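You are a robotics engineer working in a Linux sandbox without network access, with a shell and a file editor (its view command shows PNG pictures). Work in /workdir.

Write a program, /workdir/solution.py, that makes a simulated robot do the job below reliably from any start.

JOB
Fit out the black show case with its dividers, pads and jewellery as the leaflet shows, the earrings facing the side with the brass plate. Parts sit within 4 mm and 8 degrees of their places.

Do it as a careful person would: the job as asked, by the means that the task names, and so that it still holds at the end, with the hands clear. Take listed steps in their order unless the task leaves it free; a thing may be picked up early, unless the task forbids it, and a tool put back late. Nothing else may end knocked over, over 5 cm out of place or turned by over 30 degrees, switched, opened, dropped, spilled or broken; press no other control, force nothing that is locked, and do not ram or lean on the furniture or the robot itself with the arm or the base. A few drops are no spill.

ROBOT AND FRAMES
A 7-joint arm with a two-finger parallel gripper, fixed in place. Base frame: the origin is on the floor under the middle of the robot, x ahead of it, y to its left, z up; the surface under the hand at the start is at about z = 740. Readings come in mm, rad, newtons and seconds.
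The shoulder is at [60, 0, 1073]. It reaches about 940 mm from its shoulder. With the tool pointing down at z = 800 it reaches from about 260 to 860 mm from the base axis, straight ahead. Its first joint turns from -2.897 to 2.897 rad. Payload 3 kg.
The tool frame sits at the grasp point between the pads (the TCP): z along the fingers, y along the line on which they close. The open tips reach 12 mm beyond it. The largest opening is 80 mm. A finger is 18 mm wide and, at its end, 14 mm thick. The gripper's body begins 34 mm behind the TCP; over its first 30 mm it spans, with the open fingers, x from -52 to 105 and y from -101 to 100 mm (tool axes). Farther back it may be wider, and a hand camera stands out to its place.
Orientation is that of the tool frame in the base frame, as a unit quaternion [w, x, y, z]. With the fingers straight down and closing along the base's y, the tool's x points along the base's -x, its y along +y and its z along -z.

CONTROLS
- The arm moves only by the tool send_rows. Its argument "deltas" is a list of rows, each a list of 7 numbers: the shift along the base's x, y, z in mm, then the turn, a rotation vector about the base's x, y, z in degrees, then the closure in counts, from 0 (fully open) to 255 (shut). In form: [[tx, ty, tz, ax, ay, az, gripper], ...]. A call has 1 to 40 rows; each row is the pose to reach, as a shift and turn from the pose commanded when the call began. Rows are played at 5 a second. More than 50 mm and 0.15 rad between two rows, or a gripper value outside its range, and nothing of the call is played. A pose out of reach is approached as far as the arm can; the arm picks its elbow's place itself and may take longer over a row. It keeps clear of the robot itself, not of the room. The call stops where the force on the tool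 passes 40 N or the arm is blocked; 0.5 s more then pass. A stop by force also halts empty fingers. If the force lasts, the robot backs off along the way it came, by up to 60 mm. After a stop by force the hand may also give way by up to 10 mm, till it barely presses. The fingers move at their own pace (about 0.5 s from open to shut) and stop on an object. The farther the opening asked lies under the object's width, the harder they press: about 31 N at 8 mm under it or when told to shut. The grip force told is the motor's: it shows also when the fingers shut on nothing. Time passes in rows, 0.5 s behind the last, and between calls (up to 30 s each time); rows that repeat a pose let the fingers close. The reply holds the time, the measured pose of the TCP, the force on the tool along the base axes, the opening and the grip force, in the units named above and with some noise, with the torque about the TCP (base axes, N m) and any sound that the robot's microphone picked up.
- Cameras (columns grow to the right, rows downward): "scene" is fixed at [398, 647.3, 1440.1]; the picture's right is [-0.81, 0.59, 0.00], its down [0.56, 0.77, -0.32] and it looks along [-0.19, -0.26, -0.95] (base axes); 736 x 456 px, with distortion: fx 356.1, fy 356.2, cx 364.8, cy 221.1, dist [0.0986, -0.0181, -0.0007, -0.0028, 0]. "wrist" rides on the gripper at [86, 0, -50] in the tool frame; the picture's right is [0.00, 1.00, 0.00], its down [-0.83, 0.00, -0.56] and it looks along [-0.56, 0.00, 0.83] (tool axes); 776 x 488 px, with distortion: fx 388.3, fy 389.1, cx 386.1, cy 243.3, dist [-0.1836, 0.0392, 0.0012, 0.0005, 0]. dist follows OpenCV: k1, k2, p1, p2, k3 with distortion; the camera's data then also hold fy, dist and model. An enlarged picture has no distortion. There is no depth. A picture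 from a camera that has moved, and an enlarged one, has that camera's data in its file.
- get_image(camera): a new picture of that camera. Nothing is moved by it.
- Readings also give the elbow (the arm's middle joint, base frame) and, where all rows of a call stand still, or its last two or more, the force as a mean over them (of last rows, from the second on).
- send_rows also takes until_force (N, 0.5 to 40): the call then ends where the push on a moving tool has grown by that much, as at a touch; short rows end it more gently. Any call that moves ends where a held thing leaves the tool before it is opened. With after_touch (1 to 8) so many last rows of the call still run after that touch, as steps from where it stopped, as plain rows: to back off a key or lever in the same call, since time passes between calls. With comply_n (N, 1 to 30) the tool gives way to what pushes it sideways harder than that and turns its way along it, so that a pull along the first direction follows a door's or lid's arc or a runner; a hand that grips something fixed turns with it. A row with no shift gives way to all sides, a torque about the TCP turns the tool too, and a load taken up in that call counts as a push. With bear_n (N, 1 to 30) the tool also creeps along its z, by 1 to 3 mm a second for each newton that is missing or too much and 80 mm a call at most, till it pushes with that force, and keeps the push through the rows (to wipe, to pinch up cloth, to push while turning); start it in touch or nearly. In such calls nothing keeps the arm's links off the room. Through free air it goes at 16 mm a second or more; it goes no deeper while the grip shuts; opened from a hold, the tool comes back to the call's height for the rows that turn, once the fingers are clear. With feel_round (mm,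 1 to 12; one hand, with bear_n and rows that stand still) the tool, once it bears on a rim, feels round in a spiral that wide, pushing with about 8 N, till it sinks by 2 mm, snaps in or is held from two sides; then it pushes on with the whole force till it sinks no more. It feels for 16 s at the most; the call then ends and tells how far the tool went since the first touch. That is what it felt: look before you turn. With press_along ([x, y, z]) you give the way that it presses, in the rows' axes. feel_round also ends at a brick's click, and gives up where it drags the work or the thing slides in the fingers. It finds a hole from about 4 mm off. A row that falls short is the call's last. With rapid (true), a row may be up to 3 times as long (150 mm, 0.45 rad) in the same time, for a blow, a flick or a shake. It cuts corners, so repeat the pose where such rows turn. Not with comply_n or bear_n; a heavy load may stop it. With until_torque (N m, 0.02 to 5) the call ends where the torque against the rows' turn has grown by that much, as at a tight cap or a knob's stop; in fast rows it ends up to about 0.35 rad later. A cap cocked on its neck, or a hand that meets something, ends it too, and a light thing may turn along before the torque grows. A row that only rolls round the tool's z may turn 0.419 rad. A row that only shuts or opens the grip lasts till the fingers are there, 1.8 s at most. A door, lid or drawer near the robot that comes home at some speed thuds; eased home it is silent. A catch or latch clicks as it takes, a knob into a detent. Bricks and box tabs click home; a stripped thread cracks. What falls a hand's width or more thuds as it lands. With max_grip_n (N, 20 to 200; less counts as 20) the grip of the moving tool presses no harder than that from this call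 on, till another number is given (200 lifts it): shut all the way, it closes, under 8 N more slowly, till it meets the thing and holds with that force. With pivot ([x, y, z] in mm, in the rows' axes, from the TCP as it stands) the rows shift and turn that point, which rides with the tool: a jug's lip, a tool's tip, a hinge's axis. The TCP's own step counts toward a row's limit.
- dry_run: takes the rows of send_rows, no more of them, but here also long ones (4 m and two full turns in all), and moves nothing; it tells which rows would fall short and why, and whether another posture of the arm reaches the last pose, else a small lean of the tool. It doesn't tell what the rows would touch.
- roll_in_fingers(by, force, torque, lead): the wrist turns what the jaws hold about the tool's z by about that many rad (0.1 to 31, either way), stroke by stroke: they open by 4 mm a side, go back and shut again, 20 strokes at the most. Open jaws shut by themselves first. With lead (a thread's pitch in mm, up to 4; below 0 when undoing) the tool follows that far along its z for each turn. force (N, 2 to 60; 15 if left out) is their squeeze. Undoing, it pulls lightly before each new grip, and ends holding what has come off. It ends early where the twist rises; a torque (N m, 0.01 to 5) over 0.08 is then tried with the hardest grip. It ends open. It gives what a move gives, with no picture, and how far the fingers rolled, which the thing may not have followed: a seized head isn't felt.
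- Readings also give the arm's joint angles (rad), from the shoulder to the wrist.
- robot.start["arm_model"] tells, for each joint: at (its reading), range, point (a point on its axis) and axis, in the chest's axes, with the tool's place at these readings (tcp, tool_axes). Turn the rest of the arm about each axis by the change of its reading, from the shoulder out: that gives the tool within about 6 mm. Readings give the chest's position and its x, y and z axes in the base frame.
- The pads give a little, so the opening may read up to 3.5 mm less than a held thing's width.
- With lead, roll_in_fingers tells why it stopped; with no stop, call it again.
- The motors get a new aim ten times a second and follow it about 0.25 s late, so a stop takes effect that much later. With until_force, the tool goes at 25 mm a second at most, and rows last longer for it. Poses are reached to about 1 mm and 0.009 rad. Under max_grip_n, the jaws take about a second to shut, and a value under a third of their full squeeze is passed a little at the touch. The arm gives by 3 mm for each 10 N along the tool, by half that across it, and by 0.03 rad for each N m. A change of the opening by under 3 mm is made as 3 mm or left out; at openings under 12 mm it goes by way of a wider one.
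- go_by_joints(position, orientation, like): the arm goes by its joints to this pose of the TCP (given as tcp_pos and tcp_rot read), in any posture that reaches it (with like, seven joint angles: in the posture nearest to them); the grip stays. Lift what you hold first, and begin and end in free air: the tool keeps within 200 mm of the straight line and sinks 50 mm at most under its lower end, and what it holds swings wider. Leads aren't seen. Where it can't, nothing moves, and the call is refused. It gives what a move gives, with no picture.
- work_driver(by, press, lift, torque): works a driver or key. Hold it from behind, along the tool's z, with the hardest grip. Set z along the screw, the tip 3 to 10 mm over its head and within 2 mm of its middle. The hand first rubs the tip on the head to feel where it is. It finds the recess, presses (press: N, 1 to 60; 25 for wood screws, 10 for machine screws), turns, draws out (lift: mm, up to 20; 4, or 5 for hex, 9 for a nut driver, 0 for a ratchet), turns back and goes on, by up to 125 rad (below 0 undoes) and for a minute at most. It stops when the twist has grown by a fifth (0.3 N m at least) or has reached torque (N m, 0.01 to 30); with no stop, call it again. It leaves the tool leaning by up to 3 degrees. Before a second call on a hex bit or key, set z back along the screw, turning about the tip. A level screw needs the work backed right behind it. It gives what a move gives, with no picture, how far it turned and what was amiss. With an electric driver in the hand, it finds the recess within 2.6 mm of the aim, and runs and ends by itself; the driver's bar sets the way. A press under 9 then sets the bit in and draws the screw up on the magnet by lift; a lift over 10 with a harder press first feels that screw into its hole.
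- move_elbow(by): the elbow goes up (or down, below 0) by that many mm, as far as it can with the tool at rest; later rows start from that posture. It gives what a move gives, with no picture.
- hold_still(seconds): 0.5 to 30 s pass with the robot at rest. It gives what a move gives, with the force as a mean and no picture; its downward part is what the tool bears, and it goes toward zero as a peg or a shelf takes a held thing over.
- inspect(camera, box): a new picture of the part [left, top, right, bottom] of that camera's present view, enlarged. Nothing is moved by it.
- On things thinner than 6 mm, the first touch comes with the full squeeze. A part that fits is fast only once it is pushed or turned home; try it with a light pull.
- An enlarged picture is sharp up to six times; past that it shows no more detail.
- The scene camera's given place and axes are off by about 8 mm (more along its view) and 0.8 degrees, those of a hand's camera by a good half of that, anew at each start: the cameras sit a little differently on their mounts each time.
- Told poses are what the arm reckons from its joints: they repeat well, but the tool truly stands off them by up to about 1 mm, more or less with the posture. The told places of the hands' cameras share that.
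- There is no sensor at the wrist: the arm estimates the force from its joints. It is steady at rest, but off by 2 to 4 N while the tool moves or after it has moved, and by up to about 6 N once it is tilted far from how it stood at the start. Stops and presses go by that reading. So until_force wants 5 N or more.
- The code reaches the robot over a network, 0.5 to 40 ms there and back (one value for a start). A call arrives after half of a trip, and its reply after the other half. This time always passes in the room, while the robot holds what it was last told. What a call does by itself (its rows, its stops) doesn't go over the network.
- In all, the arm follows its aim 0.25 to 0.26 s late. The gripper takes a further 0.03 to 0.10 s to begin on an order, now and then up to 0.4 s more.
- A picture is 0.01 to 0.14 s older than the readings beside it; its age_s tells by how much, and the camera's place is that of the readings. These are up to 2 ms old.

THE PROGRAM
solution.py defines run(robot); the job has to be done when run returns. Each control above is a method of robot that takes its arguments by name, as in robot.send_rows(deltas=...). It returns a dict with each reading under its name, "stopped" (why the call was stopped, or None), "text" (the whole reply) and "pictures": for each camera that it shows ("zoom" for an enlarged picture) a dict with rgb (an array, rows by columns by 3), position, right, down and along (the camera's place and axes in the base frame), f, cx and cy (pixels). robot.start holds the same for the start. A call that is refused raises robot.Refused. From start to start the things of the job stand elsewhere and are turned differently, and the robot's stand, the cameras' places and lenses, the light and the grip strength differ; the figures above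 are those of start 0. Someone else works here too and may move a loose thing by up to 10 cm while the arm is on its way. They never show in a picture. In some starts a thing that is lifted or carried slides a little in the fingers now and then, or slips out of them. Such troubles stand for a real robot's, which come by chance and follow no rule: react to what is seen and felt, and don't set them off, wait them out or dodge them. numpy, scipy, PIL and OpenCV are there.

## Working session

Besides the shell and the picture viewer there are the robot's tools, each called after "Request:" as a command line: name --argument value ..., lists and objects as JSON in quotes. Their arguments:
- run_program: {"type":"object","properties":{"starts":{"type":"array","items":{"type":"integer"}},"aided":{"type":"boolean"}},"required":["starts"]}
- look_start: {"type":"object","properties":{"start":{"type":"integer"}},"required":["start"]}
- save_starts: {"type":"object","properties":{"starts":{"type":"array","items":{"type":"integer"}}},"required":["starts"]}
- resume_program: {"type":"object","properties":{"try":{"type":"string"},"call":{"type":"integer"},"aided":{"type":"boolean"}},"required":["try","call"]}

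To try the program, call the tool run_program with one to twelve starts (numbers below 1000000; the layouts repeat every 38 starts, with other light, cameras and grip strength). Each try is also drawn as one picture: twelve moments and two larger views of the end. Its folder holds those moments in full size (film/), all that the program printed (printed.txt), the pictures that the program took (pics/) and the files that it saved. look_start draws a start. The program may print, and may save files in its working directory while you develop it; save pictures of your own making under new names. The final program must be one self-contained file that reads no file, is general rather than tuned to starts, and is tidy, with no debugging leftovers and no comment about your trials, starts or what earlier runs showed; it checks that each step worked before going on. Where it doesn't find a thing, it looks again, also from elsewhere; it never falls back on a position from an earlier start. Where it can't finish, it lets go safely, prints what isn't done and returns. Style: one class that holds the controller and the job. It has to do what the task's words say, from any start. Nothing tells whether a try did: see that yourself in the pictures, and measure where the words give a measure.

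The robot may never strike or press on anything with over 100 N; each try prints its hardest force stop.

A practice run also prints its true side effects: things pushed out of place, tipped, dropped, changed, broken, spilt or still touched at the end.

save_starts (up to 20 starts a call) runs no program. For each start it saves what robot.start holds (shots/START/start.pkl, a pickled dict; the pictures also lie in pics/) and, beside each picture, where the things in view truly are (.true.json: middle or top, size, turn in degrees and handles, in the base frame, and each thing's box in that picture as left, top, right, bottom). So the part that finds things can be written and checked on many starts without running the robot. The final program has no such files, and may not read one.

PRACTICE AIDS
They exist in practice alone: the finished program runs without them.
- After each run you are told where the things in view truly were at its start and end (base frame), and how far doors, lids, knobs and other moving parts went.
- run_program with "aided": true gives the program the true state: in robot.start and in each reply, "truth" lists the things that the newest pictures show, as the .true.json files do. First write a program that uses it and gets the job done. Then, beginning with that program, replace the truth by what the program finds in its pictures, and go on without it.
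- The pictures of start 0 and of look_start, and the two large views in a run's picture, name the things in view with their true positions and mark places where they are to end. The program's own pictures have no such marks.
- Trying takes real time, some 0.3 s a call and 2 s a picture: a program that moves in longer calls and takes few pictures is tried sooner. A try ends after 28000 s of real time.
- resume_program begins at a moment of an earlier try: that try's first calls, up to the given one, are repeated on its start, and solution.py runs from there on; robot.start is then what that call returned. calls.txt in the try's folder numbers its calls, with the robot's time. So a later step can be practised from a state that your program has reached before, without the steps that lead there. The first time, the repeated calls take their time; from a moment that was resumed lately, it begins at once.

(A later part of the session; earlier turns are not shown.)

```bash
cd /workdir; cat src/d_find.py
```

```text
    # ------------------------------------------------------------ finding things

    def set_case(self, pose):
        self.case.pose = flat(*pose[:2, 3], self.table_z + BOARD_HEIGHT, heading(pose[:3, 0]))
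        for part in self.parts:
            if part.seat is not None:
                part.pose = self.case.pose @ part.seat

    def sweep_for_case(self):
        """Looks along the table until the case shows clearly."""
        first, best = np.clip(self.facing, -0.2, 0.8), (None, 0.0)
        for side in first + np.array([0, -0.8, 0.8, -1.6, 1.6]):
            target = turn(UP * side) @ (560, 0, TABLE_Z + 30)
            view = self.view_of(target, 470, [side], (25, 32, 40))
            if view is not None:
                best = max(best, find_case(view), key=lambda fit: fit[1])
                if best[1] > 0.75:
                    break
        return levelled(best[0]) if best[1] > 0.55 else None

    def measure_case(self):
        """Finds the case and the camera's true place on the hand. Returns the pictures it took."""
        case = self.sweep_for_case()
        if case is None:
            return None
        outward = heading(case[:3, 3] - self.shoulder)
        skew = (heading(case[:3, 0]) - outward + np.pi / 4) % (np.pi / 2) - np.pi / 4
        self.facing, self.middle = outward + (skew if abs(skew) < 25 * DEG else 0), case[:3, 3]
        # Until it is found, the leaflet is taken to stand close behind the case.
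        self.leaflet.pose = flat(*case[:2, 3], TABLE_Z, self.facing - np.pi / 2) @ flat(0, 225, 0)
        near = [self.view_of(carry(case, (0, 0, CASE_HEIGHT)), 250, self.facing + np.array(yaws) * DEG, slants)
                for yaws, slants in (((-90, -75, -60), (25, 34)), ((0,), (48, 54, 60)),
                                     ((90, 75), (25, 34)), ((170, 150, 130), (15, 5, 0)))]
        near, overhead = [view for view in near if view is not None], self.survey(SURVEY)
        if len(near) < 2 or len(overhead) < 2:
            return None
        sightings = [find_case(view, [case])[0] for view in (*near, overhead[0])]
        mount, case, support = calibrate(near + overhead, sightings, self.told_mount)
        if support < 0.7:
            return None
        self.mount, self.case.pose, self.table_z = mount, case, case[2, 3] - BOARD_HEIGHT
        for view in near + overhead:
            view.camera = view.tool @ mount
        self.balance_colours(near, overhead)
        return near, overhead

    def balance_colours(self, near, overhead):
        """Takes the light's cast out of the pictures, going by the cloth round the case."""
        around = [(x, y, 0) for x, y in product(range(-400, 401, 10), range(-200, 201, 10))]
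        colours = colours_at(overhead, carry(self.case.pose, around), self.solids())
        match = tint(colours, "cloth")
        gain = np.float32(CLOTH / np.median(colours[match >= match.max() / 2], 0))
        self.gain = self.gain * gain
        for view in near + overhead:
            view.image = view.image * gain

    def find_plate(self, views):
        """Turns the case's axes so that the brass plate is at -y."""
        plate = np.array([(x, -CASE_OUTER[1] - 0.6, z) for x, z in product(range(-20, 21, 4), (12, 15, 18))])
        sides = [self.case.pose, self.case.pose @ flat(0, 0, 0, np.pi)]
        for more in (None, *sides):
            if more is not None:
                yaws = heading(more[:3, 1]) + np.array([0, 25, -25, 50, -50]) * DEG
                view = self.view_of(carry(more, (0, -CASE_OUTER[1], 24)), 150, yaws, (45, 35, 25, 15))
                views = [] if view is None else [view]
            for side in sides:
                facing = [view for view in views if unit(carry(inverse(side), view.camera[:3, 3]) - plate[0])[1] < -0.2]
                colours = colours_at(facing, carry(side, plate), self.solids())
                if len(colours) > 10 and np.median(tint(colours, "brass")) > 0.5:
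                    self.case.pose = side
                    return True
        return False

    def survey(self, places):
        """Pictures from above these places, given from where the case first stood."""
        frame = flat(*self.middle, self.facing - np.pi / 2)
        views = [self.view_of(carry(frame, (x, y, 0)), 400, [self.facing], range(22, 60, 4), self.things)
                 for x, y in places]
        return [view for view in views if view is not None]

    def spot(self, views):
        """Seeks all the missing things in the pictures, the large ones first and strays last."""
        finders = {"board": self.find_board, "leaflet": self.find_leaflet, "long": self.find_divider,
                   "short": self.find_divider, "card": self.find_card}
        missing = [item for item in self.things if item.pose is None and item is not self.held]
        for item in sorted(missing, key=lambda item: (item.astray, {"bangle": 1, "ring": 2}.get(item.form.kind, 0))):
            if views and (item is self.board or self.board.pose is not None):
                item.pose = finders.get(item.form.kind, self.find_loose)(item, views)
                if item.pose is None and item.astray and item.form.thin:
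                    item.pose = self.find_loose(item, views)

    def blockers(self, item):
        return self.solids([item, self.board], 0.3)

    def find_board(self, item, views):
        places = [place for view in views
                  for place in search(view, BOARD, self.table_z, item.colour, 1, self.blockers(item))]
        pose, support = best_fit(views, BOARD, [pose for _, pose in places], (8, 8, 0.3, 0.001, 0.001, 0.02),
                                 (8, 4, 2), self.blockers(item), draws=500)
        return alike(BOARD, pose, flat(0, 0, 0, self.facing - np.pi / 2)) if support > 0.42 else None

    def find_leaflet(self, item, views):
        pose = self.board.pose @ flat(0, BOARD.half[1] + 140, 0)
        for spread, reaches in (((90, 50, 0.5, 0.001, 0.001, 0.3), (32, 16, 8, 4, 2)),
                                ((20, 12, 1, 0.005, 0.001, 0.05), (12, 8, 4, 2))):
            pose, support = best_fit(views, LEAFLET, [pose], spread, reaches, self.blockers(item), draws=4000)
        return pose if support > 0.45 else None

    def find_divider(self, item, views):
        if self.divider_holder.pose is None:
            return None
        slots = [self.divider_holder.pose @ flat(0, y, 5) for y in (-35, 0, 35)]
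        slots = [slot for slot in slots if self.is_free(item, slot)]
        if not slots:
            return None
        pose, support = best_fit(views, item.form, slots, (15, 3, 1, 0.02, 0.003, 0.03), (6, 4, 2),
                                 self.blockers(item), draws=800)
        return pose if support > 0.45 and self.coloured(item, pose, views) else None

    def find_card(self, item, views):
        if self.card_holder.pose is None:
            return None
        head = np.array([(x, 0, z) for x, z in product(range(-22, 23, 4), (52, 56, 60))])
        upright = alike(CARD_HOLDER, self.card_holder.pose, self.board.pose) @ flat(0, 0, 4)
        starts = [upright @ pose_of((x, 0, 0), turn([lean, 0, 0]))
                  for x, lean in product(range(-110, 111, 4), (0.09, -0.09))]
        start = max(starts, key=lambda pose: tint(colours_at(views, carry(pose, head)), item.colour).sum())
        pose, support = best_fit(views, CARD, [start], (4, 1, 1, 0.08, 0.01, 0.02), (6, 4, 2), self.blockers(item))
        if support < 0.4 or not self.coloured(item, pose, views):
            return None
        # Earrings on the side in view hide much of the card's own colour.
        body = colours_at(views, carry(pose, head * (0.8, 1, 2) - 82 * UP), self.blockers(item))
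        bare = len(body) > 10 and tint(body, item.colour).mean() > 0.85
        front_in_view = carry(inverse(pose), views[0].camera[:3, 3])[1] < 0
        return pose @ flat(0, 0, 0, np.pi if bare == front_in_view else 0)

    def find_loose(self, item, views):
        """Tries the most likely places of a thing on the board or near it; a stray may lie higher up."""
        form, within = laid_flat(item.form) if item.form.thin else (item.form, np.eye(4))
        colour, places, tried, best = item.colour if form.turns else None, [], [], (None, 0.35)
        for view, floor in product(views, BOARD_HEIGHT + np.array((0, 14, 30) if item.astray else (0,))):
            key = form.kind, colour, floor
            if key not in view.places:
                view.places[key] = search(view, form, self.table_z + floor, colour, 6, self.blockers(item))
            places += view.places[key]
        for _, pose in sorted(places, key=lambda place: -place[0]):
            near_board = (np.abs((inverse(self.board.pose) @ pose)[:2, 3]) < BOARD.half + 160).all()
            if (len(tried) < 5 + 5 * item.astray and best[1] < 0.6 and near_board and self.is_free(item, pose @ within)
                    and all(np.linalg.norm(pose[:3, 3] - other) > 10 for other in tried)):
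                doubt = 15 if form is CARD_HOLDER else 8 if item.astray else 5
                tried.append(pose[:3, 3])
                pose, support = max((self.settle(item, pose @ flat(0, 0, 0, yaw) @ within, views, doubt)
                                     for yaw in ((0, np.pi / 2) if form is CREAM else (0,))), key=lambda fit: fit[1])
                if support > best[1] and self.is_free(item, pose) and self.coloured(item, pose, views):
                    best = pose, support
        return best[0]

    def is_free(self, item, pose):
        """Whether a thing could be there: beside the others or, if it is a stray, on top of them."""
        middle = carry(pose, item.form.middle)
        others = [other for other in (self.case, self.leaflet, self.card_holder, *self.parts)
                  if other is not item and other.pose is not None]
        if item.astray:
            return gap(middle[None], self.solids([item, self.board])) > -1 and all(
                np.linalg.norm(middle - carry(other.pose, other.form.middle)) > 8
                for other in others if other.form is item.form)
        return all((np.abs(carry(inverse(other.pose), middle) - other.form.middle)
                    > (*other.form.half + 3, other.form.height / 2 + 30)).any() for other in others)

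    def coloured(self, item, pose, views):
        """Whether the pictures show the thing's own colour there."""
        form = item.form
        if form is CARD:
            points = np.array([(x, 0, z) for x, z in product(range(-20, 21, 4), (53, 59))])
        elif form.turns:
            lying = form.thin and tilt_of(pose) > 30 * DEG
            points = form.outline[:, :3] * (*np.maximum(1 - 5 / form.half, 0), 0.5 if lying else 1)
        else:
            rim, bore = np.split(form.outline[:, :3], 2)
            points = np.vstack([(rim + bore) / 2, bore - 3 * UP])
        colours = colours_at(views, carry(pose, points), self.blockers(item))
        if len(colours) < 5:
            return False
        if form.turns:
            return tint(colours, item.colour).mean() > 0.3
        return item.colour == max(("gold", "silver"), key=lambda metal: tint(colours, metal).mean())

    def resting(self, item, pose):
        """The ways a thing may lie near a pose: on the board, on the table, aslant on the step between
        the two or, if it is a stray, on top of something."""
        form, board = item.form, self.board.pose
        middle, yaw = carry(pose, form.middle), heading(pose[:3, 0])
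        local = carry(inverse(board), middle)[:2]
        axis = (np.abs(local) - BOARD.half).argmax()
        beyond, outward = abs(local[axis]) - BOARD.half[axis], board[:3, axis] * np.sign(local[axis])
        radius = np.abs(outward @ turn(UP * yaw))[:2] @ form.half if form.turns else form.half[0]
        ways = [(BOARD_HEIGHT, 0.0)] * int(beyond < 8) + [(0.0, 0.0)] * int(beyond > radius - 8)
        if -8 < beyond < radius + 10:
            ways += [(BOARD_HEIGHT / k, np.arcsin(BOARD_HEIGHT / (k * radius))) for k in (1.25, 1.7)]
        if item.astray:
            under = floor_under(carry(pose, 0.8 * form.outline[:, :3]), self.solids([item, self.board]))
            ways += [(under - self.table_z, 0.0)] * int(under > self.table_z)
        poses = []
        for height, slope in ways:
            axes = turn(np.cross(UP, outward) * slope) @ turn(UP * yaw)
            poses.append(pose_of((*(middle - axes @ form.middle)[:2], self.table_z + height), axes))
        return poses

    def settle(self, item, pose, views, doubt):
        """Fits a thing that lies within about doubt of a pose; the plainer way to lie is preferred."""
        form, blockers, fits = item.form, self.blockers(item), []

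        def attempt(start, spread, draws, favour):
            fit, support = best_fit(views, form, [start], spread, (8, 4, 2), blockers, draws=draws)
            shown, whole = (sum(len(visible_edges(view, form, fit, solids)) for view in views)
                            for solids in (blockers, ()))
            fits.append((fit, support * min(1, shown / (0.4 * whole + 1)) + favour))

        if item.astray:
            levers = np.maximum(np.roll((*form.half, form.height / 2), 1), np.roll((*form.half, form.height / 2), 2))
            sways = np.minimum(1.5 * doubt / levers, 0.45) * (1, 1, 1 if form.turns else 1e-3)
            attempt(pose, (doubt, doubt, doubt, *sways), int(2500 * doubt), -0.05)
            pose = fits[0][0] if fits[0][1] > 0.45 else pose
        if form.thin:
            attempt(pose, (doubt, doubt / 2, 1, 0.05, 0.005, doubt / 2 / form.half[0]), 2000, 0.0)
        for start in [] if form.thin else self.resting(item, pose):
            spin, sway = min(doubt, 4) / form.half.max() if form.turns else 1e-3, 0.3 * tilt_of(start)
            if sway < 0.004:
                attempt(start, (doubt, doubt, 0.5, 0.004, 0.004, spin), 1000, 0.03)
            else:
                attempt(start, (doubt, doubt, 2, sway, sway, spin), 3000, 0.0)
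        return max(fits, key=lambda fit: fit[1])

    def take_stock(self):
        """Finds the loose things anew; what doesn't show stays where it was thought to be."""
        views = self.survey(SURVEY)
        loose = [item for item in self.things[3:] if item.seat is None and item is not self.held]
        former = [item.pose for item in loose]
        for item in loose:
            item.pose = None
        self.spot(views)
        for item, pose in zip(loose, former):
            if item.pose is None and pose is not None and self.is_free(item, pose):
                item.pose = pose

    def look_round(self, point):
        """Seeks what is missing in pictures of a point from two sides."""
        target = (*point[:2], self.table_z + 20)
        views = [self.view_of(target, 330, self.facing + np.array(yaws) * DEG, range(22, 60, 6), self.things)
                 for yaws in ((-40, -20, -60), (40, 60, 20, 90))]
        self.spot([view for view in views if view is not None])

    def lose(self, item):
        """Forgets where a thing is; with a divider or a card, its holder is in doubt too."""
        if item.pose is not None:
            item.last = carry(item.pose, item.form.middle)
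        for holder, forms in ((self.divider_holder, (LONG, SHORT)), (self.card_holder, (CARD,))):
            if item is holder or any(item.form is form for form in forms):
                for other in self.things:
                    if other is holder or other.seat is None and any(other.form is form for form in forms):
                        other.pose = None
        item.pose, item.seat, item.astray = None, None, item is not self.card_holder

    def close_view(self, item, side=0.0):
        """A picture of a thing from near by; dividers and cards are seen from their sides."""
        form = item.form
        yaws = self.facing + np.array([0, -30, 30, -60, 60, 90]) * DEG
        slants = (30, 38, 46, 54, 62, 20)
        if form.thin and tilt_of(item.pose) < 45 * DEG:
            across = heading(alike(LONG, item.pose, flat(0, 0, 0, self.facing - np.pi / 2))[:3, 1])
            yaws, slants = across + np.array([0, -25, 25, 180, -50, 50]) * DEG, (46, 54, 62, 38, 30)
        return self.view_of(carry(item.pose, form.middle), 150 + 1.1 * form.half.max(), yaws + side, slants,
                            [item] if item.seat is None and not item.astray else self.things)

    def refit(self, item, views, doubt):
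        """Measures a thing anew and tells whether it is still about where it was."""
        pose, support = self.settle(item, item.pose, views, doubt)
        if support < 0.45 or not self.coloured(item, pose, views[:1]):
            return False
        item.pose = pose
        return True

    def examine(self, item):
        """Measures a thing from near by and returns the picture.

        If it has gone, it is sought where it last was, then all over the board, then round the board.
        """
        for search_for_it in (lambda: None, lambda: item.last is None or self.look_round(item.last),
                              self.take_stock, lambda: self.spot(self.survey(WIDER_SURVEY)), self.take_stock):
            search_for_it()
            if item.pose is not None:
                view = self.close_view(item)
                if view is not None and self.refit(item, [view], 4):
                    return view
            self.lose(item)
        return None

    def held_solids(self, view):
        return [placed(solid, view.tool @ self.hold, 1.0) for solid in self.held.form.solids] if self.held else []

    def refit_case(self, view):
        """Measures the case, with the dividers that are in it, and returns its pose as this view shows it."""
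        dividers = [part for part in self.parts if part.seat is not None and part.form.height == DIVIDER_HEIGHT]
        form = joined(CASE, [(part.form, part.seat) for part in dividers])
        blockers = self.solids([self.case, self.board, *dividers], 0.3) + self.held_solids(view)
        (pose, support), moved = (
            best_fit([view], form, [self.case.pose], (doubt, doubt, 0.3, 0.002, 0.002, doubt / 150),
                     (4 + doubt, 4, 2), blockers, draws=400 * doubt) for doubt in (1, 4))
        if moved[1] > support + 0.05:
            pose, support = moved
        if support < 0.55:
            return None
        self.set_case(pose)
        return pose

    def seek_case(self):
        """Finds the case again after it has been moved."""
        for shift in (0, -150, 150):
            target = carry(self.case.pose, (shift, 0, CASE_HEIGHT))
            view = self.view_of(target, 400, [self.facing], range(22, 60, 4), self.things)
            if view is not None:
                pose, support = find_case(view, [self.case.pose], self.held_solids(view))
                if support > 0.5:
                    self.set_case(alike(CASE, pose, self.case.pose))
                    return self.refit_case(view) is not None
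        return False
```

```bash
cd /workdir; cat src/b_vision.py
```

```text
# ---------------------------------------------------------------- pictures and edge fits

# The logarithms of red / green and green / blue, each with its span, and the range of green.
COLOURS = {
    "cloth": ((0.26, 0.13), (0.16, 0.12), (0, 0.55)),
    "cream": ((0.09, 0.1), (0.15, 0.11), (0.42, 2)),
    "blue": ((-0.15, 0.25), (-0.5, 0.28), (0, 2)),
    "red": ((1.05, 0.45), (-0.15, 0.28), (0, 2)),
    "wood": ((0.3, 0.13), (0.46, 0.16), (0, 2)),
    "pale wood": ((0.18, 0.14), (0.31, 0.13), (0.36, 2)),
    "brass": ((0.4, 0.25), (0.85, 0.65), (0, 2)),
    "gold": ((0.25, 0.35), (1.1, 0.75), (0, 2)),
    "silver": ((0.05, 0.12), (0.03, 0.12), (0.2, 2)),
    "pink": ((0.45, 0.25), (-0.12, 0.17), (0, 2)),
    "black": ((0.07, 0.13), (0.04, 0.12), (0, 0.42)),
    "teal": ((-0.87, 0.5), (0.06, 0.25), (0, 2)),
}
CLOTH = np.array([0.395, 0.3, 0.253])


def project(view, points):
    """Pixels of points given in the camera's axes."""
    depth = np.maximum(points[..., 2], 1)
    x, y = points[..., 0] / depth, points[..., 1] / depth
    k1, k2, p1, p2, k3 = view.dist
    r = np.minimum(x * x + y * y, 3)
    gain = 1 + r * (k1 + r * (k2 + r * k3))
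    return np.stack([x * gain + 2 * p1 * x * y + p2 * (r + 2 * x * x),
                     y * gain + p1 * (r + 2 * y * y) + 2 * p2 * x * y], -1) * view.focal + view.centre


def sample(image, pixels, kind=cv2.INTER_LINEAR):
    pixels = pixels.astype(np.float32)
    return cv2.remap(image, pixels[..., 0], pixels[..., 1], kind, borderMode=cv2.BORDER_REPLICATE)


def in_sight(view, points, blockers=(), border=4):
    """Which points of the base frame lie in the picture with nothing in front of them."""
    local = carry(inverse(view.camera), points)
    pixels, size = project(view, local), np.array(view.image.shape[1::-1])
    seen = (local[:, 2] > 15) & ((pixels > border) & (pixels < size - border)).all(1)
    seen[seen] = ~hidden(view.camera[:3, 3], points[seen], [*view.fingers, *blockers])
    return seen


def visible_edges(view, form, pose, blockers):
    eye = carry(inverse(pose), view.camera[:3, 3])
    edges = np.vstack([form.edges, *[cone_outline(cone, eye) for cone in form.cones]])
    towards = unit(eye - edges[:, :3])
    away, facing = np.sort([(edges[:, 6:9] * towards).sum(1), (edges[:, 9:] * towards).sum(1)], 0)
    # An edge shows as part of the outline, or between two faces that are both well in view.
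    seen = ((away < 0) & (facing > 0) | (away > 0.15)) & (np.abs((edges[:, 3:6] * towards).sum(1)) < 0.985)
    if form.bore:
        at_top = edges[:, :2] + towards[:, :2] * (form.height - edges[:, 2:3]) / towards[:, 2:]
        seen &= (np.hypot(*edges[:, :2].T) > form.bore + 0.1) | (np.hypot(*at_top.T) < form.bore + 0.01)
    edges, own = edges[seen], [placed(solid, pose, -0.5) for solid in form.solids if not form.bore]
    return edges[in_sight(view, carry(pose, edges[:, :3]), [*own, *blockers])]


def find_edges(view, to_camera, edges, reach):
    """Seeks a step in colour up to reach pixels across each sample.

    Returns where it is, which way it runs, how clear it is and how long the sample shows.
    """
    pixels = project(view, carry(to_camera, edges[:, :3]))
    ahead = project(view, carry(to_camera, edges[:, :3] + 0.1 * edges[:, 3:6])) - pixels
    along = unit(ahead)
    across = np.c_[-along[:, 1], along[:, 0]]
    offsets = np.arange(-reach - 3, reach + 3.1, 0.5)
    rays = pixels[:, None] + across[:, None] * offsets[:, None]
    profile = np.mean([sample(view.image, rays + k * along[:, None], cv2.INTER_CUBIC)
                       for k in (-2, -1, 0, 1, 2)], 0)
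    slope = 2 * gaussian_filter1d(profile, 1.6, axis=1, order=1)
    size = np.linalg.norm(slope, axis=2)
    contrast = np.linalg.norm(slope / (gaussian_filter1d(profile, 3, axis=1) + 0.06), axis=2)
    peaks = (size[:, 1:-1] > size[:, :-2]) & (size[:, 1:-1] >= size[:, 2:])
    merit = peaks * (np.abs(offsets[1:-1]) <= reach) * np.minimum(contrast[:, 1:-1], 0.25)
    merit *= np.exp(-(offsets[1:-1] / reach) ** 2)
    rows, best = np.arange(len(edges)), merit.argmax(1) + 1
    before, at, after = size[rows, best - 1], size[rows, best], size[rows, best + 1]
    offset = offsets[best] + np.clip(0.25 * (before - after) / (before - 2 * at + after - 1e-9), -1, 1)
    clear = np.clip((contrast[rows, best] - 0.03) / 0.08, 0, 1) * (merit.max(1) > 0)
    return pixels + across * offset[:, None], across, clear, np.linalg.norm(ahead, axis=1)


def fit_edges(views, samples, model, spread, reaches, start=0.0):
    """Finds the numbers x, expected within spread of zero, that lay the samples on the edges seen.

    model(x) gives the shape's pose in each view's camera, samples(x) its visible samples there.
    Returns x and the share of the samples that lie on an edge.
    """
    spread, x, support = np.array(spread, float), np.zeros(len(spread)) + start, 0.0
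    for reach in reaches:
        sets = samples(x)
        if sum(len(edges) for edges in sets) < 12:
            return x, 0.0
        found = [find_edges(view, to_camera, edges, reach) if len(edges) else None
                 for view, to_camera, edges in zip(views, model(x), sets)]

        def misses(numbers):
            return np.concatenate([((project(view, carry(to_camera, edges[:, :3])) - hit[0]) * hit[1]).sum(1)
                                   for view, to_camera, edges, hit in zip(views, model(numbers), sets, found)
                                   if hit])

        clear, length = (np.concatenate([hit[k] for hit in found if hit]) for k in (2, 3))
        clear, miss = clear * length / length.mean(), misses(x)
        slopes = np.array([(misses(x + nudge) - miss) * 1e3 for nudge in np.diag(spread) * 1e-3]).T
        step = np.zeros(len(x))
        for _ in range(6):
            weight = clear / (1 + ((miss + slopes @ step) / (0.3 * reach)) ** 2) ** 2 * 4 / reach
            step = -np.linalg.solve(slopes.T @ (slopes * weight[:, None]) + np.eye(len(x)),
                                    slopes.T @ (weight * miss) + x / spread)
        x = x + step * spread
        support = np.mean(clear * np.exp(-((miss + slopes @ step) / 1.2) ** 2))
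    return x, support


def fit_pose(views, form, pose, spread, reaches, blockers=(), pivot=None, start=0.0):
    """Fits a shape near a pose; spread holds for shifts along and turns about the pivot's axes."""
    pivot = pose @ pose_of(form.middle) if pivot is None else pivot
    rest, eyes = inverse(pivot) @ pose, [inverse(view.camera) for view in views]

    def moved(x):
        return pivot @ twist(x) @ rest

    x, support = fit_edges(views, lambda x: [visible_edges(v, form, moved(x), blockers) for v in views],
                           lambda x: [eye @ moved(x) for eye in eyes], spread, reaches, start)
    return moved(x), support


def edge_field(colours, blur=0.0):
    """The edges of a picture as vectors of twice their angle, up to one long."""
    colours = cv2.GaussianBlur(colours, (0, 0), blur) if blur else colours
    dx, dy = (cv2.Sobel(np.log(colours + 0.06), -1, *order) / 8 for order in ((1, 0), (0, 1)))
    field = np.dstack([(dx * dx - dy * dy).sum(2), 2 * (dx * dy).sum(2)])
    return -field / ((dx * dx + dy * dy).sum(2) + 0.07 ** 2)[..., None]


def best_fit(views, form, starts, spread, reaches, blockers=(), pivot=None, draws=2000):
    """Rates many poses scattered round the starts, fits the most likely ones and keeps the best."""
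    nudges = np.random.default_rng(0).uniform(-1.4, 1.4, (draws, 6)) * spread
    turns, fits = Rotation.from_rotvec(nudges[:, 3:]).as_matrix(), []
    fields = [cv2.GaussianBlur(view.field, (0, 0), reaches[0] / 4) for view in views]
    for start in starts:
        about, rating = start @ pose_of(form.middle) if pivot is None else pivot, np.zeros(draws)
        for view, field in zip(views, fields):
            edges = visible_edges(view, form, start, blockers)
            edges = edges[::len(edges) // 150 + 1]
            ends = carry(inverse(about) @ start, np.vstack([edges[:, :3], edges[:, :3] + edges[:, 3:6]]))
            for some in np.array_split(np.arange(draws), draws // 250) if len(edges) else ():
                moved = ends @ turns[some].transpose(0, 2, 1) + nudges[some, None, :3]
                pixels, ahead = np.split(project(view, carry(inverse(view.camera) @ about, moved)), 2, 1)
                (u, v), found = unit(ahead - pixels).transpose(2, 0, 1), sample(field, pixels)
                agreement = found[..., 0] * (u * u - v * v) + found[..., 1] * 2 * u * v
                rating[some] += agreement @ np.linalg.norm(ahead - pixels, axis=2).mean(0)
        fits += [fit_pose(views, form, start, spread, reaches, blockers, pivot, nudge)
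                 for nudge in (0.0, *nudges[np.argsort(-rating)[:5]])]
    return max(fits, key=lambda fit: fit[1])


def plan_view(view, z, step, blockers=()):
    """The picture laid out on a level plane: its colours, its edges and where it is known."""
    eye, along = view.camera[:3, 3], view.camera[:3, 2]
    distance = (z - eye[2]) / min(along[2], -0.6)
    frame = flat(*(eye + along * distance)[:2], z, heading(view.camera[:3, 0]))
    half = np.array([1.15, 0.8]) * distance
    u, v = np.meshgrid(*[np.arange(-h, h, step) for h in half])
    points = carry(frame, np.stack([u, v, 0 * u], -1))
    known = in_sight(view, points[::3, ::3].reshape(-1, 3), blockers).reshape(u[::3, ::3].shape)
    known = np.repeat(np.repeat(known, 3, 0), 3, 1)[:u.shape[0], :u.shape[1]].astype(np.float32)
    smooth = cv2.GaussianBlur(view.image, (0, 0), 0.4 + 100 * step / distance)
    colours = sample(smooth, project(view, carry(inverse(view.camera), points)))
    return SimpleNamespace(colours=colours, field=edge_field(colours) * known[..., None], known=known,
                           corner=frame @ flat(*-half, 0))


def search(view, form, floor, colour, count, blockers=()):
    """The most likely places of a shape that stands on a level floor, as (score, pose).

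    A place scores for edges along the shape's outline, and for the colour just within it only.
    """
    size = np.hypot(*form.half)
    step = 0.33 * np.sqrt(size)
    edges = form.outline
    plan = plan_view(view, floor + edges[0, 2], step, blockers)
    paint = (tint(plan.colours, colour) * plan.known).astype(np.float32) if colour else 0 * plan.known
    layers, reach = (*plan.field.transpose(2, 0, 1), plan.known, paint), int(size / step) + 5
    best, best_yaw = np.full(paint.shape, -9, np.float32), np.zeros(paint.shape)
    for yaw in np.arange(0, 2 * np.pi / form.turns, 1.6 * step / size) if form.turns else [0.0]:
        points, tangents = edges[:, :3] @ turn(UP * yaw).T / step, edges[:, 3:6] @ turn(UP * yaw).T
        angles, inward = 2 * heading(tangents.T), 2.2 * np.cross(UP, tangents)
        kernels = np.zeros((4, 2 * reach + 1, 2 * reach + 1), np.float32)
        for layer, offset, weights in ((0, 0, np.cos(angles)), (1, 0, np.sin(angles)), (2, 0, 1),
                                       (3, inward, 1), (3, -inward, -1)):
            cells = np.round(points + offset).astype(int) + reach
            np.add.at(kernels[layer], (cells[:, 1], cells[:, 0]), weights / len(edges))
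        cosine, sine, seen, painted = (cv2.filter2D(layer, -1, kernel, borderType=cv2.BORDER_CONSTANT)
                                       for layer, kernel in zip(layers, kernels))
        score = (cosine + sine + painted) / np.maximum(seen, 0.8)
        best_yaw[score > best] = yaw
        best = np.maximum(best, score)
    found = []
    for _ in range(count):
        row, column = np.unravel_index(best.argmax(), best.shape)
        yaw = best_yaw[row, column]
        found.append((best[row, column], plan.corner @ flat(column * step, row * step, -edges[0, 2], yaw)))
        taken = cv2.boxPoints(((float(column), float(row)), tuple((2 * form.half + 10) / step), yaw / DEG))
        cv2.fillConvexPoly(best, taken.astype(np.int32), -9)
    return found


def tint(colours, name):
    """How well the colours, given as red, green and blue, match the named one: from 0 to 1."""
    red, green, blue = np.moveaxis(np.log(colours + 0.02), -1, 0)
    (warm, warm_span), (yellow, yellow_span), (darkest, lightest) = COLOURS[name]
    match = np.exp(-((red - green - warm) / warm_span) ** 4 - ((green - blue - yellow) / yellow_span) ** 4)
    return match * (colours[..., 1] >= darkest) * (colours[..., 1] <= lightest)


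def colours_at(views, points, blockers=()):
    """The colours that the views show at points of the base frame, one row for each sight."""
    colours = [sample(view.image, project(view, carry(inverse(view.camera), points))[None])[0]
               [in_sight(view, points, blockers)] for view in views]
    return np.vstack([np.zeros((0, 3)), *colours])


def find_case(view, guesses=(), blockers=()):
    """The pose of the case in a picture and how well its edges fit there."""
    places = search(view, CASE, TABLE_Z + BOARD_HEIGHT, "black", 2, blockers)
    return best_fit([view], CASE, [*guesses, *[pose for _, pose in places]], (10, 10, 9, 0.01, 0.01, 0.025),
                    (6, 4, 3, 2), blockers, draws=4000)


def calibrate(views, sightings, mount):
    """Fits the camera's place on the hand and the level pose of the case that the views show.

    The sightings are the poses of the case in the first of the views.
    """
    spread = np.array([6, 6, 6, 0.008, 0.008, 0.008, 15, 15, 8, 0.05])
    case = levelled(sightings[0])
    rim = CASE.edges[::12, :3]
    marks = [project(view, carry(inverse(view.camera) @ alike(CASE, pose, case), rim))
             for view, pose in zip(views, sightings)]

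    def model(x):
        return [inverse(view.tool @ mount @ twist(x[:6])) @ case @ flat(*x[6:]) for view in views]

    def misses(x):
        return np.r_[x / spread, np.ravel([project(view, carry(to_camera, rim)) - mark
                                           for view, to_camera, mark in zip(views, model(x), marks)]) / 3]

    x = least_squares(misses, np.zeros(10), x_scale=spread, loss="soft_l1").x
    mount, case = mount @ twist(x[:6]), case @ flat(*x[6:])
    for view in views:
        view.camera = view.tool @ mount
    edges = [visible_edges(view, CASE, case, ()) for view in views]
    x, support = fit_edges(views, lambda _: edges, model, spread, (6, 4, 3, 2))
    return mount @ twist(x[:6]), case @ flat(*x[6:]), support
```

```bash
cd /workdir; cat w/build.py w/dev.py w/main.py w/main_d.py w/ed.py w/lib.py w/show.py
```

```text
import sys,glob,pickle,base64,argparse
a=argparse.ArgumentParser(); a.add_argument('--resume',nargs=2); a.add_argument('--loud',default='examine plan take line_up insert check_seat'); a.add_argument('--main',default='w/main.py'); a.add_argument('--final',action='store_true'); a.add_argument('-v',type=int,default=1); a.add_argument('--nokeep',action='store_true')
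a=a.parse_args()
src=''.join(open(f).read() for f in sorted(glob.glob('/workdir/src/*.py')))
if not a.final:
    res=None
    if a.resume:
        L=pickle.load(open(f'/workdir/runs/{a.resume[0]}/log.pkl','rb')); i=int(a.resume[1]); n,st=L['steps'][i]
        res=(n,i,base64.b64encode(pickle.dumps(st)).decode(),base64.b64encode(pickle.dumps(L['start'])).decode()); print('resume',a.resume[0],'call',n)
    src+=f'\nRESUME={res!r}\nLOUD={a.loud!r}\nVERBOSE={a.v}\nKEEP={not a.nokeep}\n'+open('/workdir/w/dev.py').read()+open('/workdir/'+a.main).read()
compile(src,'solution.py','exec'); open('/workdir/solution.py','w').write(src)


# ======== development harness
import pickle,base64,time,traceback
np.set_printoptions(precision=2,suppress=True,linewidth=200)
_F=open('dev.txt','w',buffering=1); say=print
def print(*a,**k): say(*a,file=_F)
class Counting:
    def __init__(s,robot,n0): s.r=robot; s.start=robot.start; s.Refused=robot.Refused; s.n=n0; s.t=robot.start.get('t',0); s.pic=0; s.truth=robot.start.get('truth')
    def __getattr__(s,k):
        f=getattr(s.r,k)
        def g(**kw):
            s.n+=1; r=f(**kw); s.t=r.get('t',s.t); s.q=r.get('joint angles',getattr(s,'q',None))
            if k=='get_image': s.pic+=1; s.truth=r.get('truth')
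            if k=='send_rows' and (r['stopped'] or 'out of reach' in r['text']): print('   ! call',s.n,str(r['stopped']).replace('the force on the tool changed by as much as was asked; the commanded pose now lies on the row\'s line, as far along as the tool got','touch'),'F',r['force'],'open',r['grip_width'],'at',r['tcp_pos'],'' if r['stopped'] else r['text'][:300])
            if k=='send_rows' and ('sound' in r['text'] or 'thud' in r['text'] or 'click' in r['text']): print('   ! sound',s.n,[l for l in r['text'].split('\n') if 'sound' in l or 'thud' in l or 'click' in l])
            if k=='dry_run' and 'fall short' in r['text'] and VERBOSE>1: print('   dry',r['text'][:200])
            return r
        return g
def state_of(s):
    return dict(gain=s.gain,mount=s.mount,told=s.told_mount,aim=s.aim,grip=s.grip,table_z=s.table_z,middle=s.middle,facing=s.facing,poses=[(x.pose,x.seat) for x in s.things],astray=[(x.astray,x.last) for x in s.things],held=None if s.held is None else [x is s.held for x in s.things].index(True),hold=s.hold,gripped=s.gripped,home=s.holder_home)
def set_state(s,d):
    s.mount,s.told_mount,s.aim,s.grip,s.table_z,s.middle,s.facing,s.hold,s.holder_home=[d[k] for k in 'mount told aim grip table_z middle facing hold home'.split()]
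    for x,(p,q) in zip(s.things,d['poses']): x.pose,x.seat=p,q
    for x,(p,q) in zip(s.things,d.get('astray',[])): x.astray,x.last=p,q
    s.gain=d.get('gain',s.gain); s.gripped=d.get('gripped'); s.held=None if d['held'] is None else s.things[d['held']]
def brief(x):
    if isinstance(x,SimpleNamespace):
        if hasattr(x,'name'): return x.name
        if hasattr(x,'image'): return 'view%d'%x.n
        if hasattr(x,'mouth'): return '%s/%s'%(x.form.kind,x.colour)
        if hasattr(x,'take'): return 'plan(c%.1f lean %.0f/%.0f yaw %.0f/%.0f open %.0f%s)'%(x.cost,tilt_of(x.take@pose_of(axes=TOOL_DOWN))/DEG,tilt_of(x.put@pose_of(axes=TOOL_DOWN))/DEG,heading(-x.take[:3,0])/DEG,heading(-x.put[:3,0])/DEG,x.opening,' drop%.0f'%x.drop*(x.drop>0))
        return 'ns'
    if isinstance(x,np.ndarray) and x.shape==(4,4): return 'P(%.1f %.1f %.1f y%.2f t%.1f)'%(*x[:3,3],heading(x[:3,0])/DEG,tilt_of(x)/DEG)
    if isinstance(x,(list,tuple)): return '['+','.join(brief(y) for y in x[:4])+']'
    if isinstance(x,(float,np.floating)): return '%.3g'%x
    return str(x)
def run(robot):
    R=Counting(robot,RESUME[0] if RESUME else 0)
    if RESUME:
        R.start=dict(pickle.loads(base64.b64decode(RESUME[3])),**{k:robot.start[k] for k in ('tcp_pos','tcp_rot','force','grip_width','stopped','elbow')})
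    s=ShowCaseFitter(R); LOG={'views':[],'fits':[],'steps':{}}; t0=time.time(); sup=[]
    if RESUME: set_state(s,pickle.loads(base64.b64decode(RESUME[2])))
    look=s.look
    def lk():
        v=look(); v.n=len(LOG['views']); LOG['views'].append(dict(call=R.n,q=R.q,truth=R.truth,state=state_of(s),jpg=cv2.imencode('.jpg',((v.image/s.gain)[...,::-1]*255+.5).clip(0,255).astype(np.uint8),[cv2.IMWRITE_JPEG_QUALITY,97,cv2.IMWRITE_JPEG_SAMPLING_FACTOR,cv2.IMWRITE_JPEG_SAMPLING_FACTOR_444])[1] if KEEP else None,**{k:getattr(v,k) for k in ('tool','camera','focal','centre','dist','fingers')})); return v
    s.look=lk
    bf=globals()['best_fit']
    def bfit(views,form,*a,**k):
        r=bf(views,form,*a,**k); LOG['fits'].append(([v.n for v in views],form.kind,r[0],r[1])); sup.append('%s:%.2f'%(form.kind[:4],r[1])); return r
    globals()['best_fit']=bfit
    def wrap(name,always):
        f=getattr(s,name)
        def g(*a,**k):
            if name=='fit_part':
                i=[x is a[0] for x in STEPS].index(True); LOG['steps'].setdefault(i,(R.n,state_of(s))); print('== step',i,brief(a[0]),'call',R.n,'t %.0f real %.0f'%(R.t,time.time()-t0))
            n=len(sup); r=f(*a,**k)
            if always or r is None or r is False:
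                extra=''
                if name=='refit_held': extra=brief(pose_of(axes=TOOL_DOWN)@s.hold)
                if name=='take': extra='open %.1f'%s.opening
                if name=='insert': extra='F %s'%s.force
                print('  ',name,*[brief(x) for x in a if not isinstance(x,list)][:2],'->',brief(r),' '.join(sup[n:][-6:]),extra,'v%d'%(len(LOG['views'])-1))
            return r
        g.__name__=name; setattr(s,name,g)
    for name in LOUD.split():
        if hasattr(s,name): wrap(name,True)
    for name in 'fit_part travel view_of refit refit_case refit_held refit_base is_there examine seek_case take plan line_up'.split():
        if name not in LOUD.split(): wrap(name,False)
    s.dev=lambda *a: print('     ',*[brief(x) if not (isinstance(x,np.ndarray) and x.shape!=(4,4)) else str(x.ravel()) for x in a])
    try: main(s,RESUME[1] if RESUME else None)
    except Exception as e: traceback.print_exc(file=_F); say('EXC',repr(e))
    finally:
        print('end t %.0f real %.0f'%(R.t,time.time()-t0)); say('seated',sum(p.seat is not None for p in s.parts),'real %.0f'%(time.time()-t0))
        LOG['start']={k:(v if k!='pictures' else {'wrist':{a:b for a,b in v['wrist'].items() if a!='rgb'}}) for k,v in R.start.items() if k not in ('text','truth')}
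        pickle.dump(LOG,open('log.pkl','wb'))
def main(s,first):
    if first is None:
        print('prepare',s.prepare(),[x.name for x in s.things if x.pose is None])
    try: s.do_job(first or 0)
    except RuntimeError:
        p=s.tool[:3,3].copy(); p[2]=760
        s.view_of(p,300,[s.facing],range(22,60,4),s.things); s.survey(SURVEY); raise
# drop tests: lets go of parts on purpose, early in the carry, to practise the recovery
def main(s,first):
    rng=np.random.default_rng(int(abs(s.tool[0,3]*7+s.mount[0,3]*1000+s.robot.start['pictures']['wrist']['f']*1000))%100000 if SEED is None else SEED)
    st=SimpleNamespace(left=None,done=set(),on=False)
    follow=s.follow; put_in=s.put_in
    def fol(poses,**o):
        if st.on and st.left is not None and s.held is not None:
            d=np.cumsum(np.linalg.norm(np.diff([s.aim[:3,3]]+[p[:3,3] for p in poses],axis=0),axis=1))
            if d[-1]>st.left and np.searchsorted(d,st.left)<38:
                k=int(np.searchsorted(d,st.left)); part=poses[:k+2]; rows=s.rows(part)
                for r in rows[k:]: r[6]=int(np.clip(255*(1-(s.opening+9)/80),0,255))
                s.note(s.robot.send_rows(deltas=rows)); s.aim=s.tool; st.left=None
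                print('DROP',s.held.name,'at',s.tool[:3,3]); st.item=s.held
                s.note(s.robot.send_rows(deltas=s.rows([s.aim]*2))); return False
            st.left-=d[-1]
        return follow(poses,**o)
    def pin(step,plan):
        i=[x is step for x in STEPS].index(True)
        st.on=True
        if i not in st.done and step.form.kind in KINDS and rng.random()<KINDS[step.form.kind]: st.left=rng.uniform(10,DROP_RANGE)
        st.done.add(i)
        r=put_in(step,plan); st.on=False; st.left=None; return r
    s.follow=fol; s.put_in=pin
    ex=s.examine
    def examine(item):
        was=item.astray; v=ex(item)
        if was or item.astray:
            key={'red':'drum'}.get(item.form.kind,item.form.kind)
            ts=[t for t in s.robot.truth or [] if key in t['name'].replace('earring','') and (item.form.turns in (2,4) or item.colour in t['name'])]
            c=carry(item.pose,item.form.middle) if item.pose is not None else item.last
            t=min(ts,key=lambda t:np.linalg.norm(c-t['centre'])) if ts else None
            print('  STRAY',item.name,'found' if v else 'MISSING',c,'tilt %.0f'%(tilt_of(item.pose)/DEG if v else -1),'board',carry(inverse(s.board.pose),c).round(),'truth',t and (t['centre'],t['yaw'],t['tilt']))
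        return v
    s.examine=examine
    if first is None: print('prepare',s.prepare(),[x.name for x in s.things if x.pose is None])
    for step in STEPS[first or 0:LAST]:
        if step.seat[2,3]>CASE_FLOOR and not any(p.seat is not None and p.form.half[0]==PAD_HALF and np.hypot(*(p.seat-step.seat)[:2,3])<10 for p in s.parts): continue
        if not s.fit_part(step):
            say('FAILED',step.form.kind,step.colour); print('FAILED',step.form.kind,step.colour)
            if s.held: s.let_go(40)
            for p in s.parts:
                if p.astray and p.seat is None: p.astray=False; p.colour='gone'; p.pose=p.pose if p.pose is not None else flat(0,-2000,0)
    if s.holder_home is not None: say('home',s.slide_card_holder([np.zeros(3)]))
    s.survey(SURVEY[:1])
COLOURS['gone']=((9,.1),(9,.1),(2,3))
SEED=None; DROP_RANGE=260; LAST=16
KINDS={'cream':1,'blue':1,'red':1,'bangle':1,'ring':1,'card':1}
def sub(path,a,b,n=1):
    path='/workdir/src/'+{'a':'a_geometry.py','b':'b_vision.py','c':'c_arm.py','d':'d_find.py','e':'e_job.py'}.get(path,path)
    s=open(path).read(); assert s.count(a)>=1,(path,a); open(path,'w').write(s.replace(a,b) if n==0 else s.replace(a,b,n))
def method(path,name,text):
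    import re
    path='/workdir/src/'+{'a':'a_geometry.py','b':'b_vision.py','c':'c_arm.py','d':'d_find.py','e':'e_job.py'}.get(path,path)
    s=open(path).read(); m=re.search(r'^( *)def %s\('%name,s,re.M); ind=m.group(1)
    e=re.compile(r'\n\n+(?= {0,%d}\S)'%len(ind)).search(s,m.end())
    end=e.start()+1 if e else len(s)
    open(path,'w').write(s[:m.start()]+(text.strip('\n')+'\n' if text.strip() else '')+s[end+(0 if text.strip() else 1):])
import pickle,sys,numpy as np
_src=''.join(open('/workdir/src/'+f).read() for f in sorted(__import__('os').listdir('/workdir/src')) if f.endswith('.py'))
exec(compile(_src,'/workdir/w/_all.py','exec'),globals())
open('/workdir/w/_all.py','w').write(_src)
sys.path.insert(0,'/workdir/w')
from mont import mont
np.set_printoptions(precision=2,suppress=True,linewidth=170)
def load(path):
    d=pickle.load(open(path,'rb'))
    for v in d['views'].values(): v.image=v.image.astype(np.float32)/255; v.places={}; v.field=edge_field(v.image,.8)
    return d
def bgr(view): return np.ascontiguousarray((view.image[...,::-1]*255).clip(0,255).astype(np.uint8))
def draw(view,items,scale=2,blockers=(),up=True,crop=None):
    im=cv2.resize(bgr(view),None,fx=scale,fy=scale,interpolation=cv2.INTER_CUBIC)
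    allp=[]
    for it in items:
        form,pose=it[:2]; col=it[2] if len(it)>2 else (0,255,0)
        e=visible_edges(view,form,pose,blockers)
        if not len(e): continue
        px=(project(view,carry(inverse(view.camera)@pose,e[:,:3]))+.5)*scale-.5; allp.append(px)
        for p in px: cv2.circle(im,(int(round(p[0]*16)),int(round(p[1]*16))),14,col,-1,cv2.LINE_AA,4)
    if crop and allp:
        a=np.vstack(allp); c=(a.min(0)+a.max(0))/2; h=max((a.max(0)-a.min(0)).max()/2+crop*scale,20)
        im=cv2.getRectSubPix(im,(int(2*h),int(2*h)),(float(c[0]),float(c[1])))
    return np.ascontiguousarray(im[::-1,::-1]) if up else im
def loadc(s):
    import glob
    p=sorted(glob.glob(f'/workdir/runs/01[01]_start{s}/data.pkl'))[-1]
    d=load(p); m,cs=pickle.load(open(p.replace('data','cal'),'rb'))
    for v in d['views'].values(): v.camera=v.tool@m
    if np.cos(heading(cs[:3,1])-heading(cs[:3,3]))<0: cs=cs@flat(0,0,0,np.pi)
    d['cal']=m; d['case']=cs
    return d
SETS=(13,17,38,41,42,44,49,54,60,62,64,70)
class FakeRobot:
    class Refused(Exception): pass
    def __init__(s): s.start=pickle.load(open('/workdir/shots/0/start.pkl','rb'))
    def dry_run(s,**k): return {'text':'every row is in reach'}
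def fitter(d):
    f=ShowCaseFitter(FakeRobot()); f.mount=d['cal']; f.case.pose=d['case']; f.table_z=d['case'][2,3]-9; f.facing=heading(d['case'][:3,1]); return f
def compare(f,T):
    o=''
    for it in f.things:
        if it.pose is None: o+=' MISSING:'+it.name; continue
        c=carry(it.pose,(0,0,it.form.height/2)); key={'long':'long','short':'short','cream':'cream','blue':'blue','red':'red '}.get(it.form.kind,it.form.kind)
        ts=[t for t in T if key in t['name'].replace('earring','') and (it.form.turns in(2,4) or it.colour in t['name'])]
        if not ts or it in f.things[:5]: continue
        t=min(ts,key=lambda t:np.linalg.norm(c-t['centre'])); e=c-t['centre']+[0,0,.7]
        dy=(heading(it.pose[:3,0])/DEG-t['yaw']); m=360/it.form.turns if it.form.turns else 1e-9; dy=(dy+m/2)%m-m/2
        dt=tilt_of(it.pose)/DEG-t['tilt']
        if np.linalg.norm(e)>1.8 or abs(dy)>1.5 or abs(dt)>2.5: o+=' [%s %s y%.1f t%.0f/%d]'%(it.name,e.round(1),dy,tilt_of(it.pose)/DEG,t['tilt'])
    return o
def ortho(view,frame,half,step):
    u,v=np.meshgrid(*[np.arange(-h,h+step/2,step) for h in half])
    c=sample(view.image,project(view,carry(inverse(view.camera)@frame,np.stack([u,v,0*u],-1))),cv2.INTER_CUBIC)
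    return np.ascontiguousarray((c[::-1,:,::-1]*255).clip(0,255).astype(np.uint8))
def grid(im,half,step,every=10):
    for t in range(-int(half[0])//every*every,int(half[0])+1,every):
        x=int((t+half[0])/step); cv2.line(im,(x,0),(x,8 if t%50 else 20),(0,255,255)); cv2.line(im,(x,im.shape[0]-(8 if t%50 else 20)),(x,im.shape[0]),(0,255,255))
    for t in range(-int(half[1])//every*every,int(half[1])+1,every):
        y=int((half[1]-t)/step); cv2.line(im,(0,y),(8 if t%50 else 20,y),(0,255,255)); cv2.line(im,(im.shape[1]-(8 if t%50 else 20),y),(im.shape[1],y),(0,255,255))
    return im
FORMS={f.kind:f for f in (CASE,LONG,SHORT,CREAM,BLUE,RED,RING,BANGLE,CARD,DIVIDER_HOLDER,CARD_HOLDER,BOARD,LEAFLET)}
class Log:
    def __init__(s,run):
        s.d=pickle.load(open(f'/workdir/runs/{run}/log.pkl','rb')); s.c={}
        s.gain=s.d['views'][-1]['state'].get('gain')
        if s.gain is None:
            s.gain=np.ones(3,np.float32); b=[v for v,k,p,su in s.d['fits'] if k=='board']
            if b:
                f=s.fitter(b[0][-1]+1); vs=[s.view(n) for n in b[0]]
                for v in vs: v.camera=v.tool@f.mount
                for it in f.things[1:]: it.pose=None
                f.balance_colours([],vs); s.gain=f.gain; s.c={}
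    def view(s,n):
        if n not in s.c:
            r=s.d['views'][n]; im=cv2.imdecode(r['jpg'],1)[...,::-1].astype(np.float32)/255*s.gain
            s.c[n]=SimpleNamespace(image=im,field=edge_field(im,.8),places={},n=n,**{k:r[k] for k in ('tool','camera','focal','centre','dist','fingers')})
        return s.c[n]
    def fits(s,n): return [(FORMS[k],p,su) for vs,k,p,su in s.d['fits'] if vs[-1]==n]
    def fitter(s,n):
        f=ShowCaseFitter(FakeRobot()); d=s.d['views'][n]['state']
        f.mount,f.told_mount,f.aim,f.grip,f.table_z,f.middle,f.facing,f.hold,f.holder_home=[d[k] for k in 'mount told aim grip table_z middle facing hold home'.split()]
        for x,(p,q) in zip(f.things,d['poses']): x.pose,x.seat=p,q
        for x,(p,q) in zip(f.things,d.get('astray',[])): x.astray,x.last=p,q
        f.held=None if d['held'] is None else f.things[d['held']]; f.tool=s.d['views'][n]['tool']; f.dev=lambda *a:None; f.gripped=d.get('gripped')
        return f
    def show(s,n,scale=1,crop=None,kinds=None):
        cols=[(0,255,0),(0,0,255),(255,255,0),(255,0,255)]
        F=[f for f in s.fits(n) if kinds is None or f[0].kind in kinds]
        return draw(s.view(n),[(f,p,cols[i%4]) for i,(f,p,su) in enumerate(F)],scale,crop=crop)
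import sys; sys.path.insert(0,'/workdir/w')
from lib import *
L=Log(sys.argv[1]); ns=[int(x) for x in sys.argv[2].split(',')]; cols=int(sys.argv[3]) if len(sys.argv)>3 else 2; w=int(sys.argv[4]) if len(sys.argv)>4 else 776
mont([L.show(n,1) for n in ns],'/workdir/w/m.png',cols,w,ns)
```

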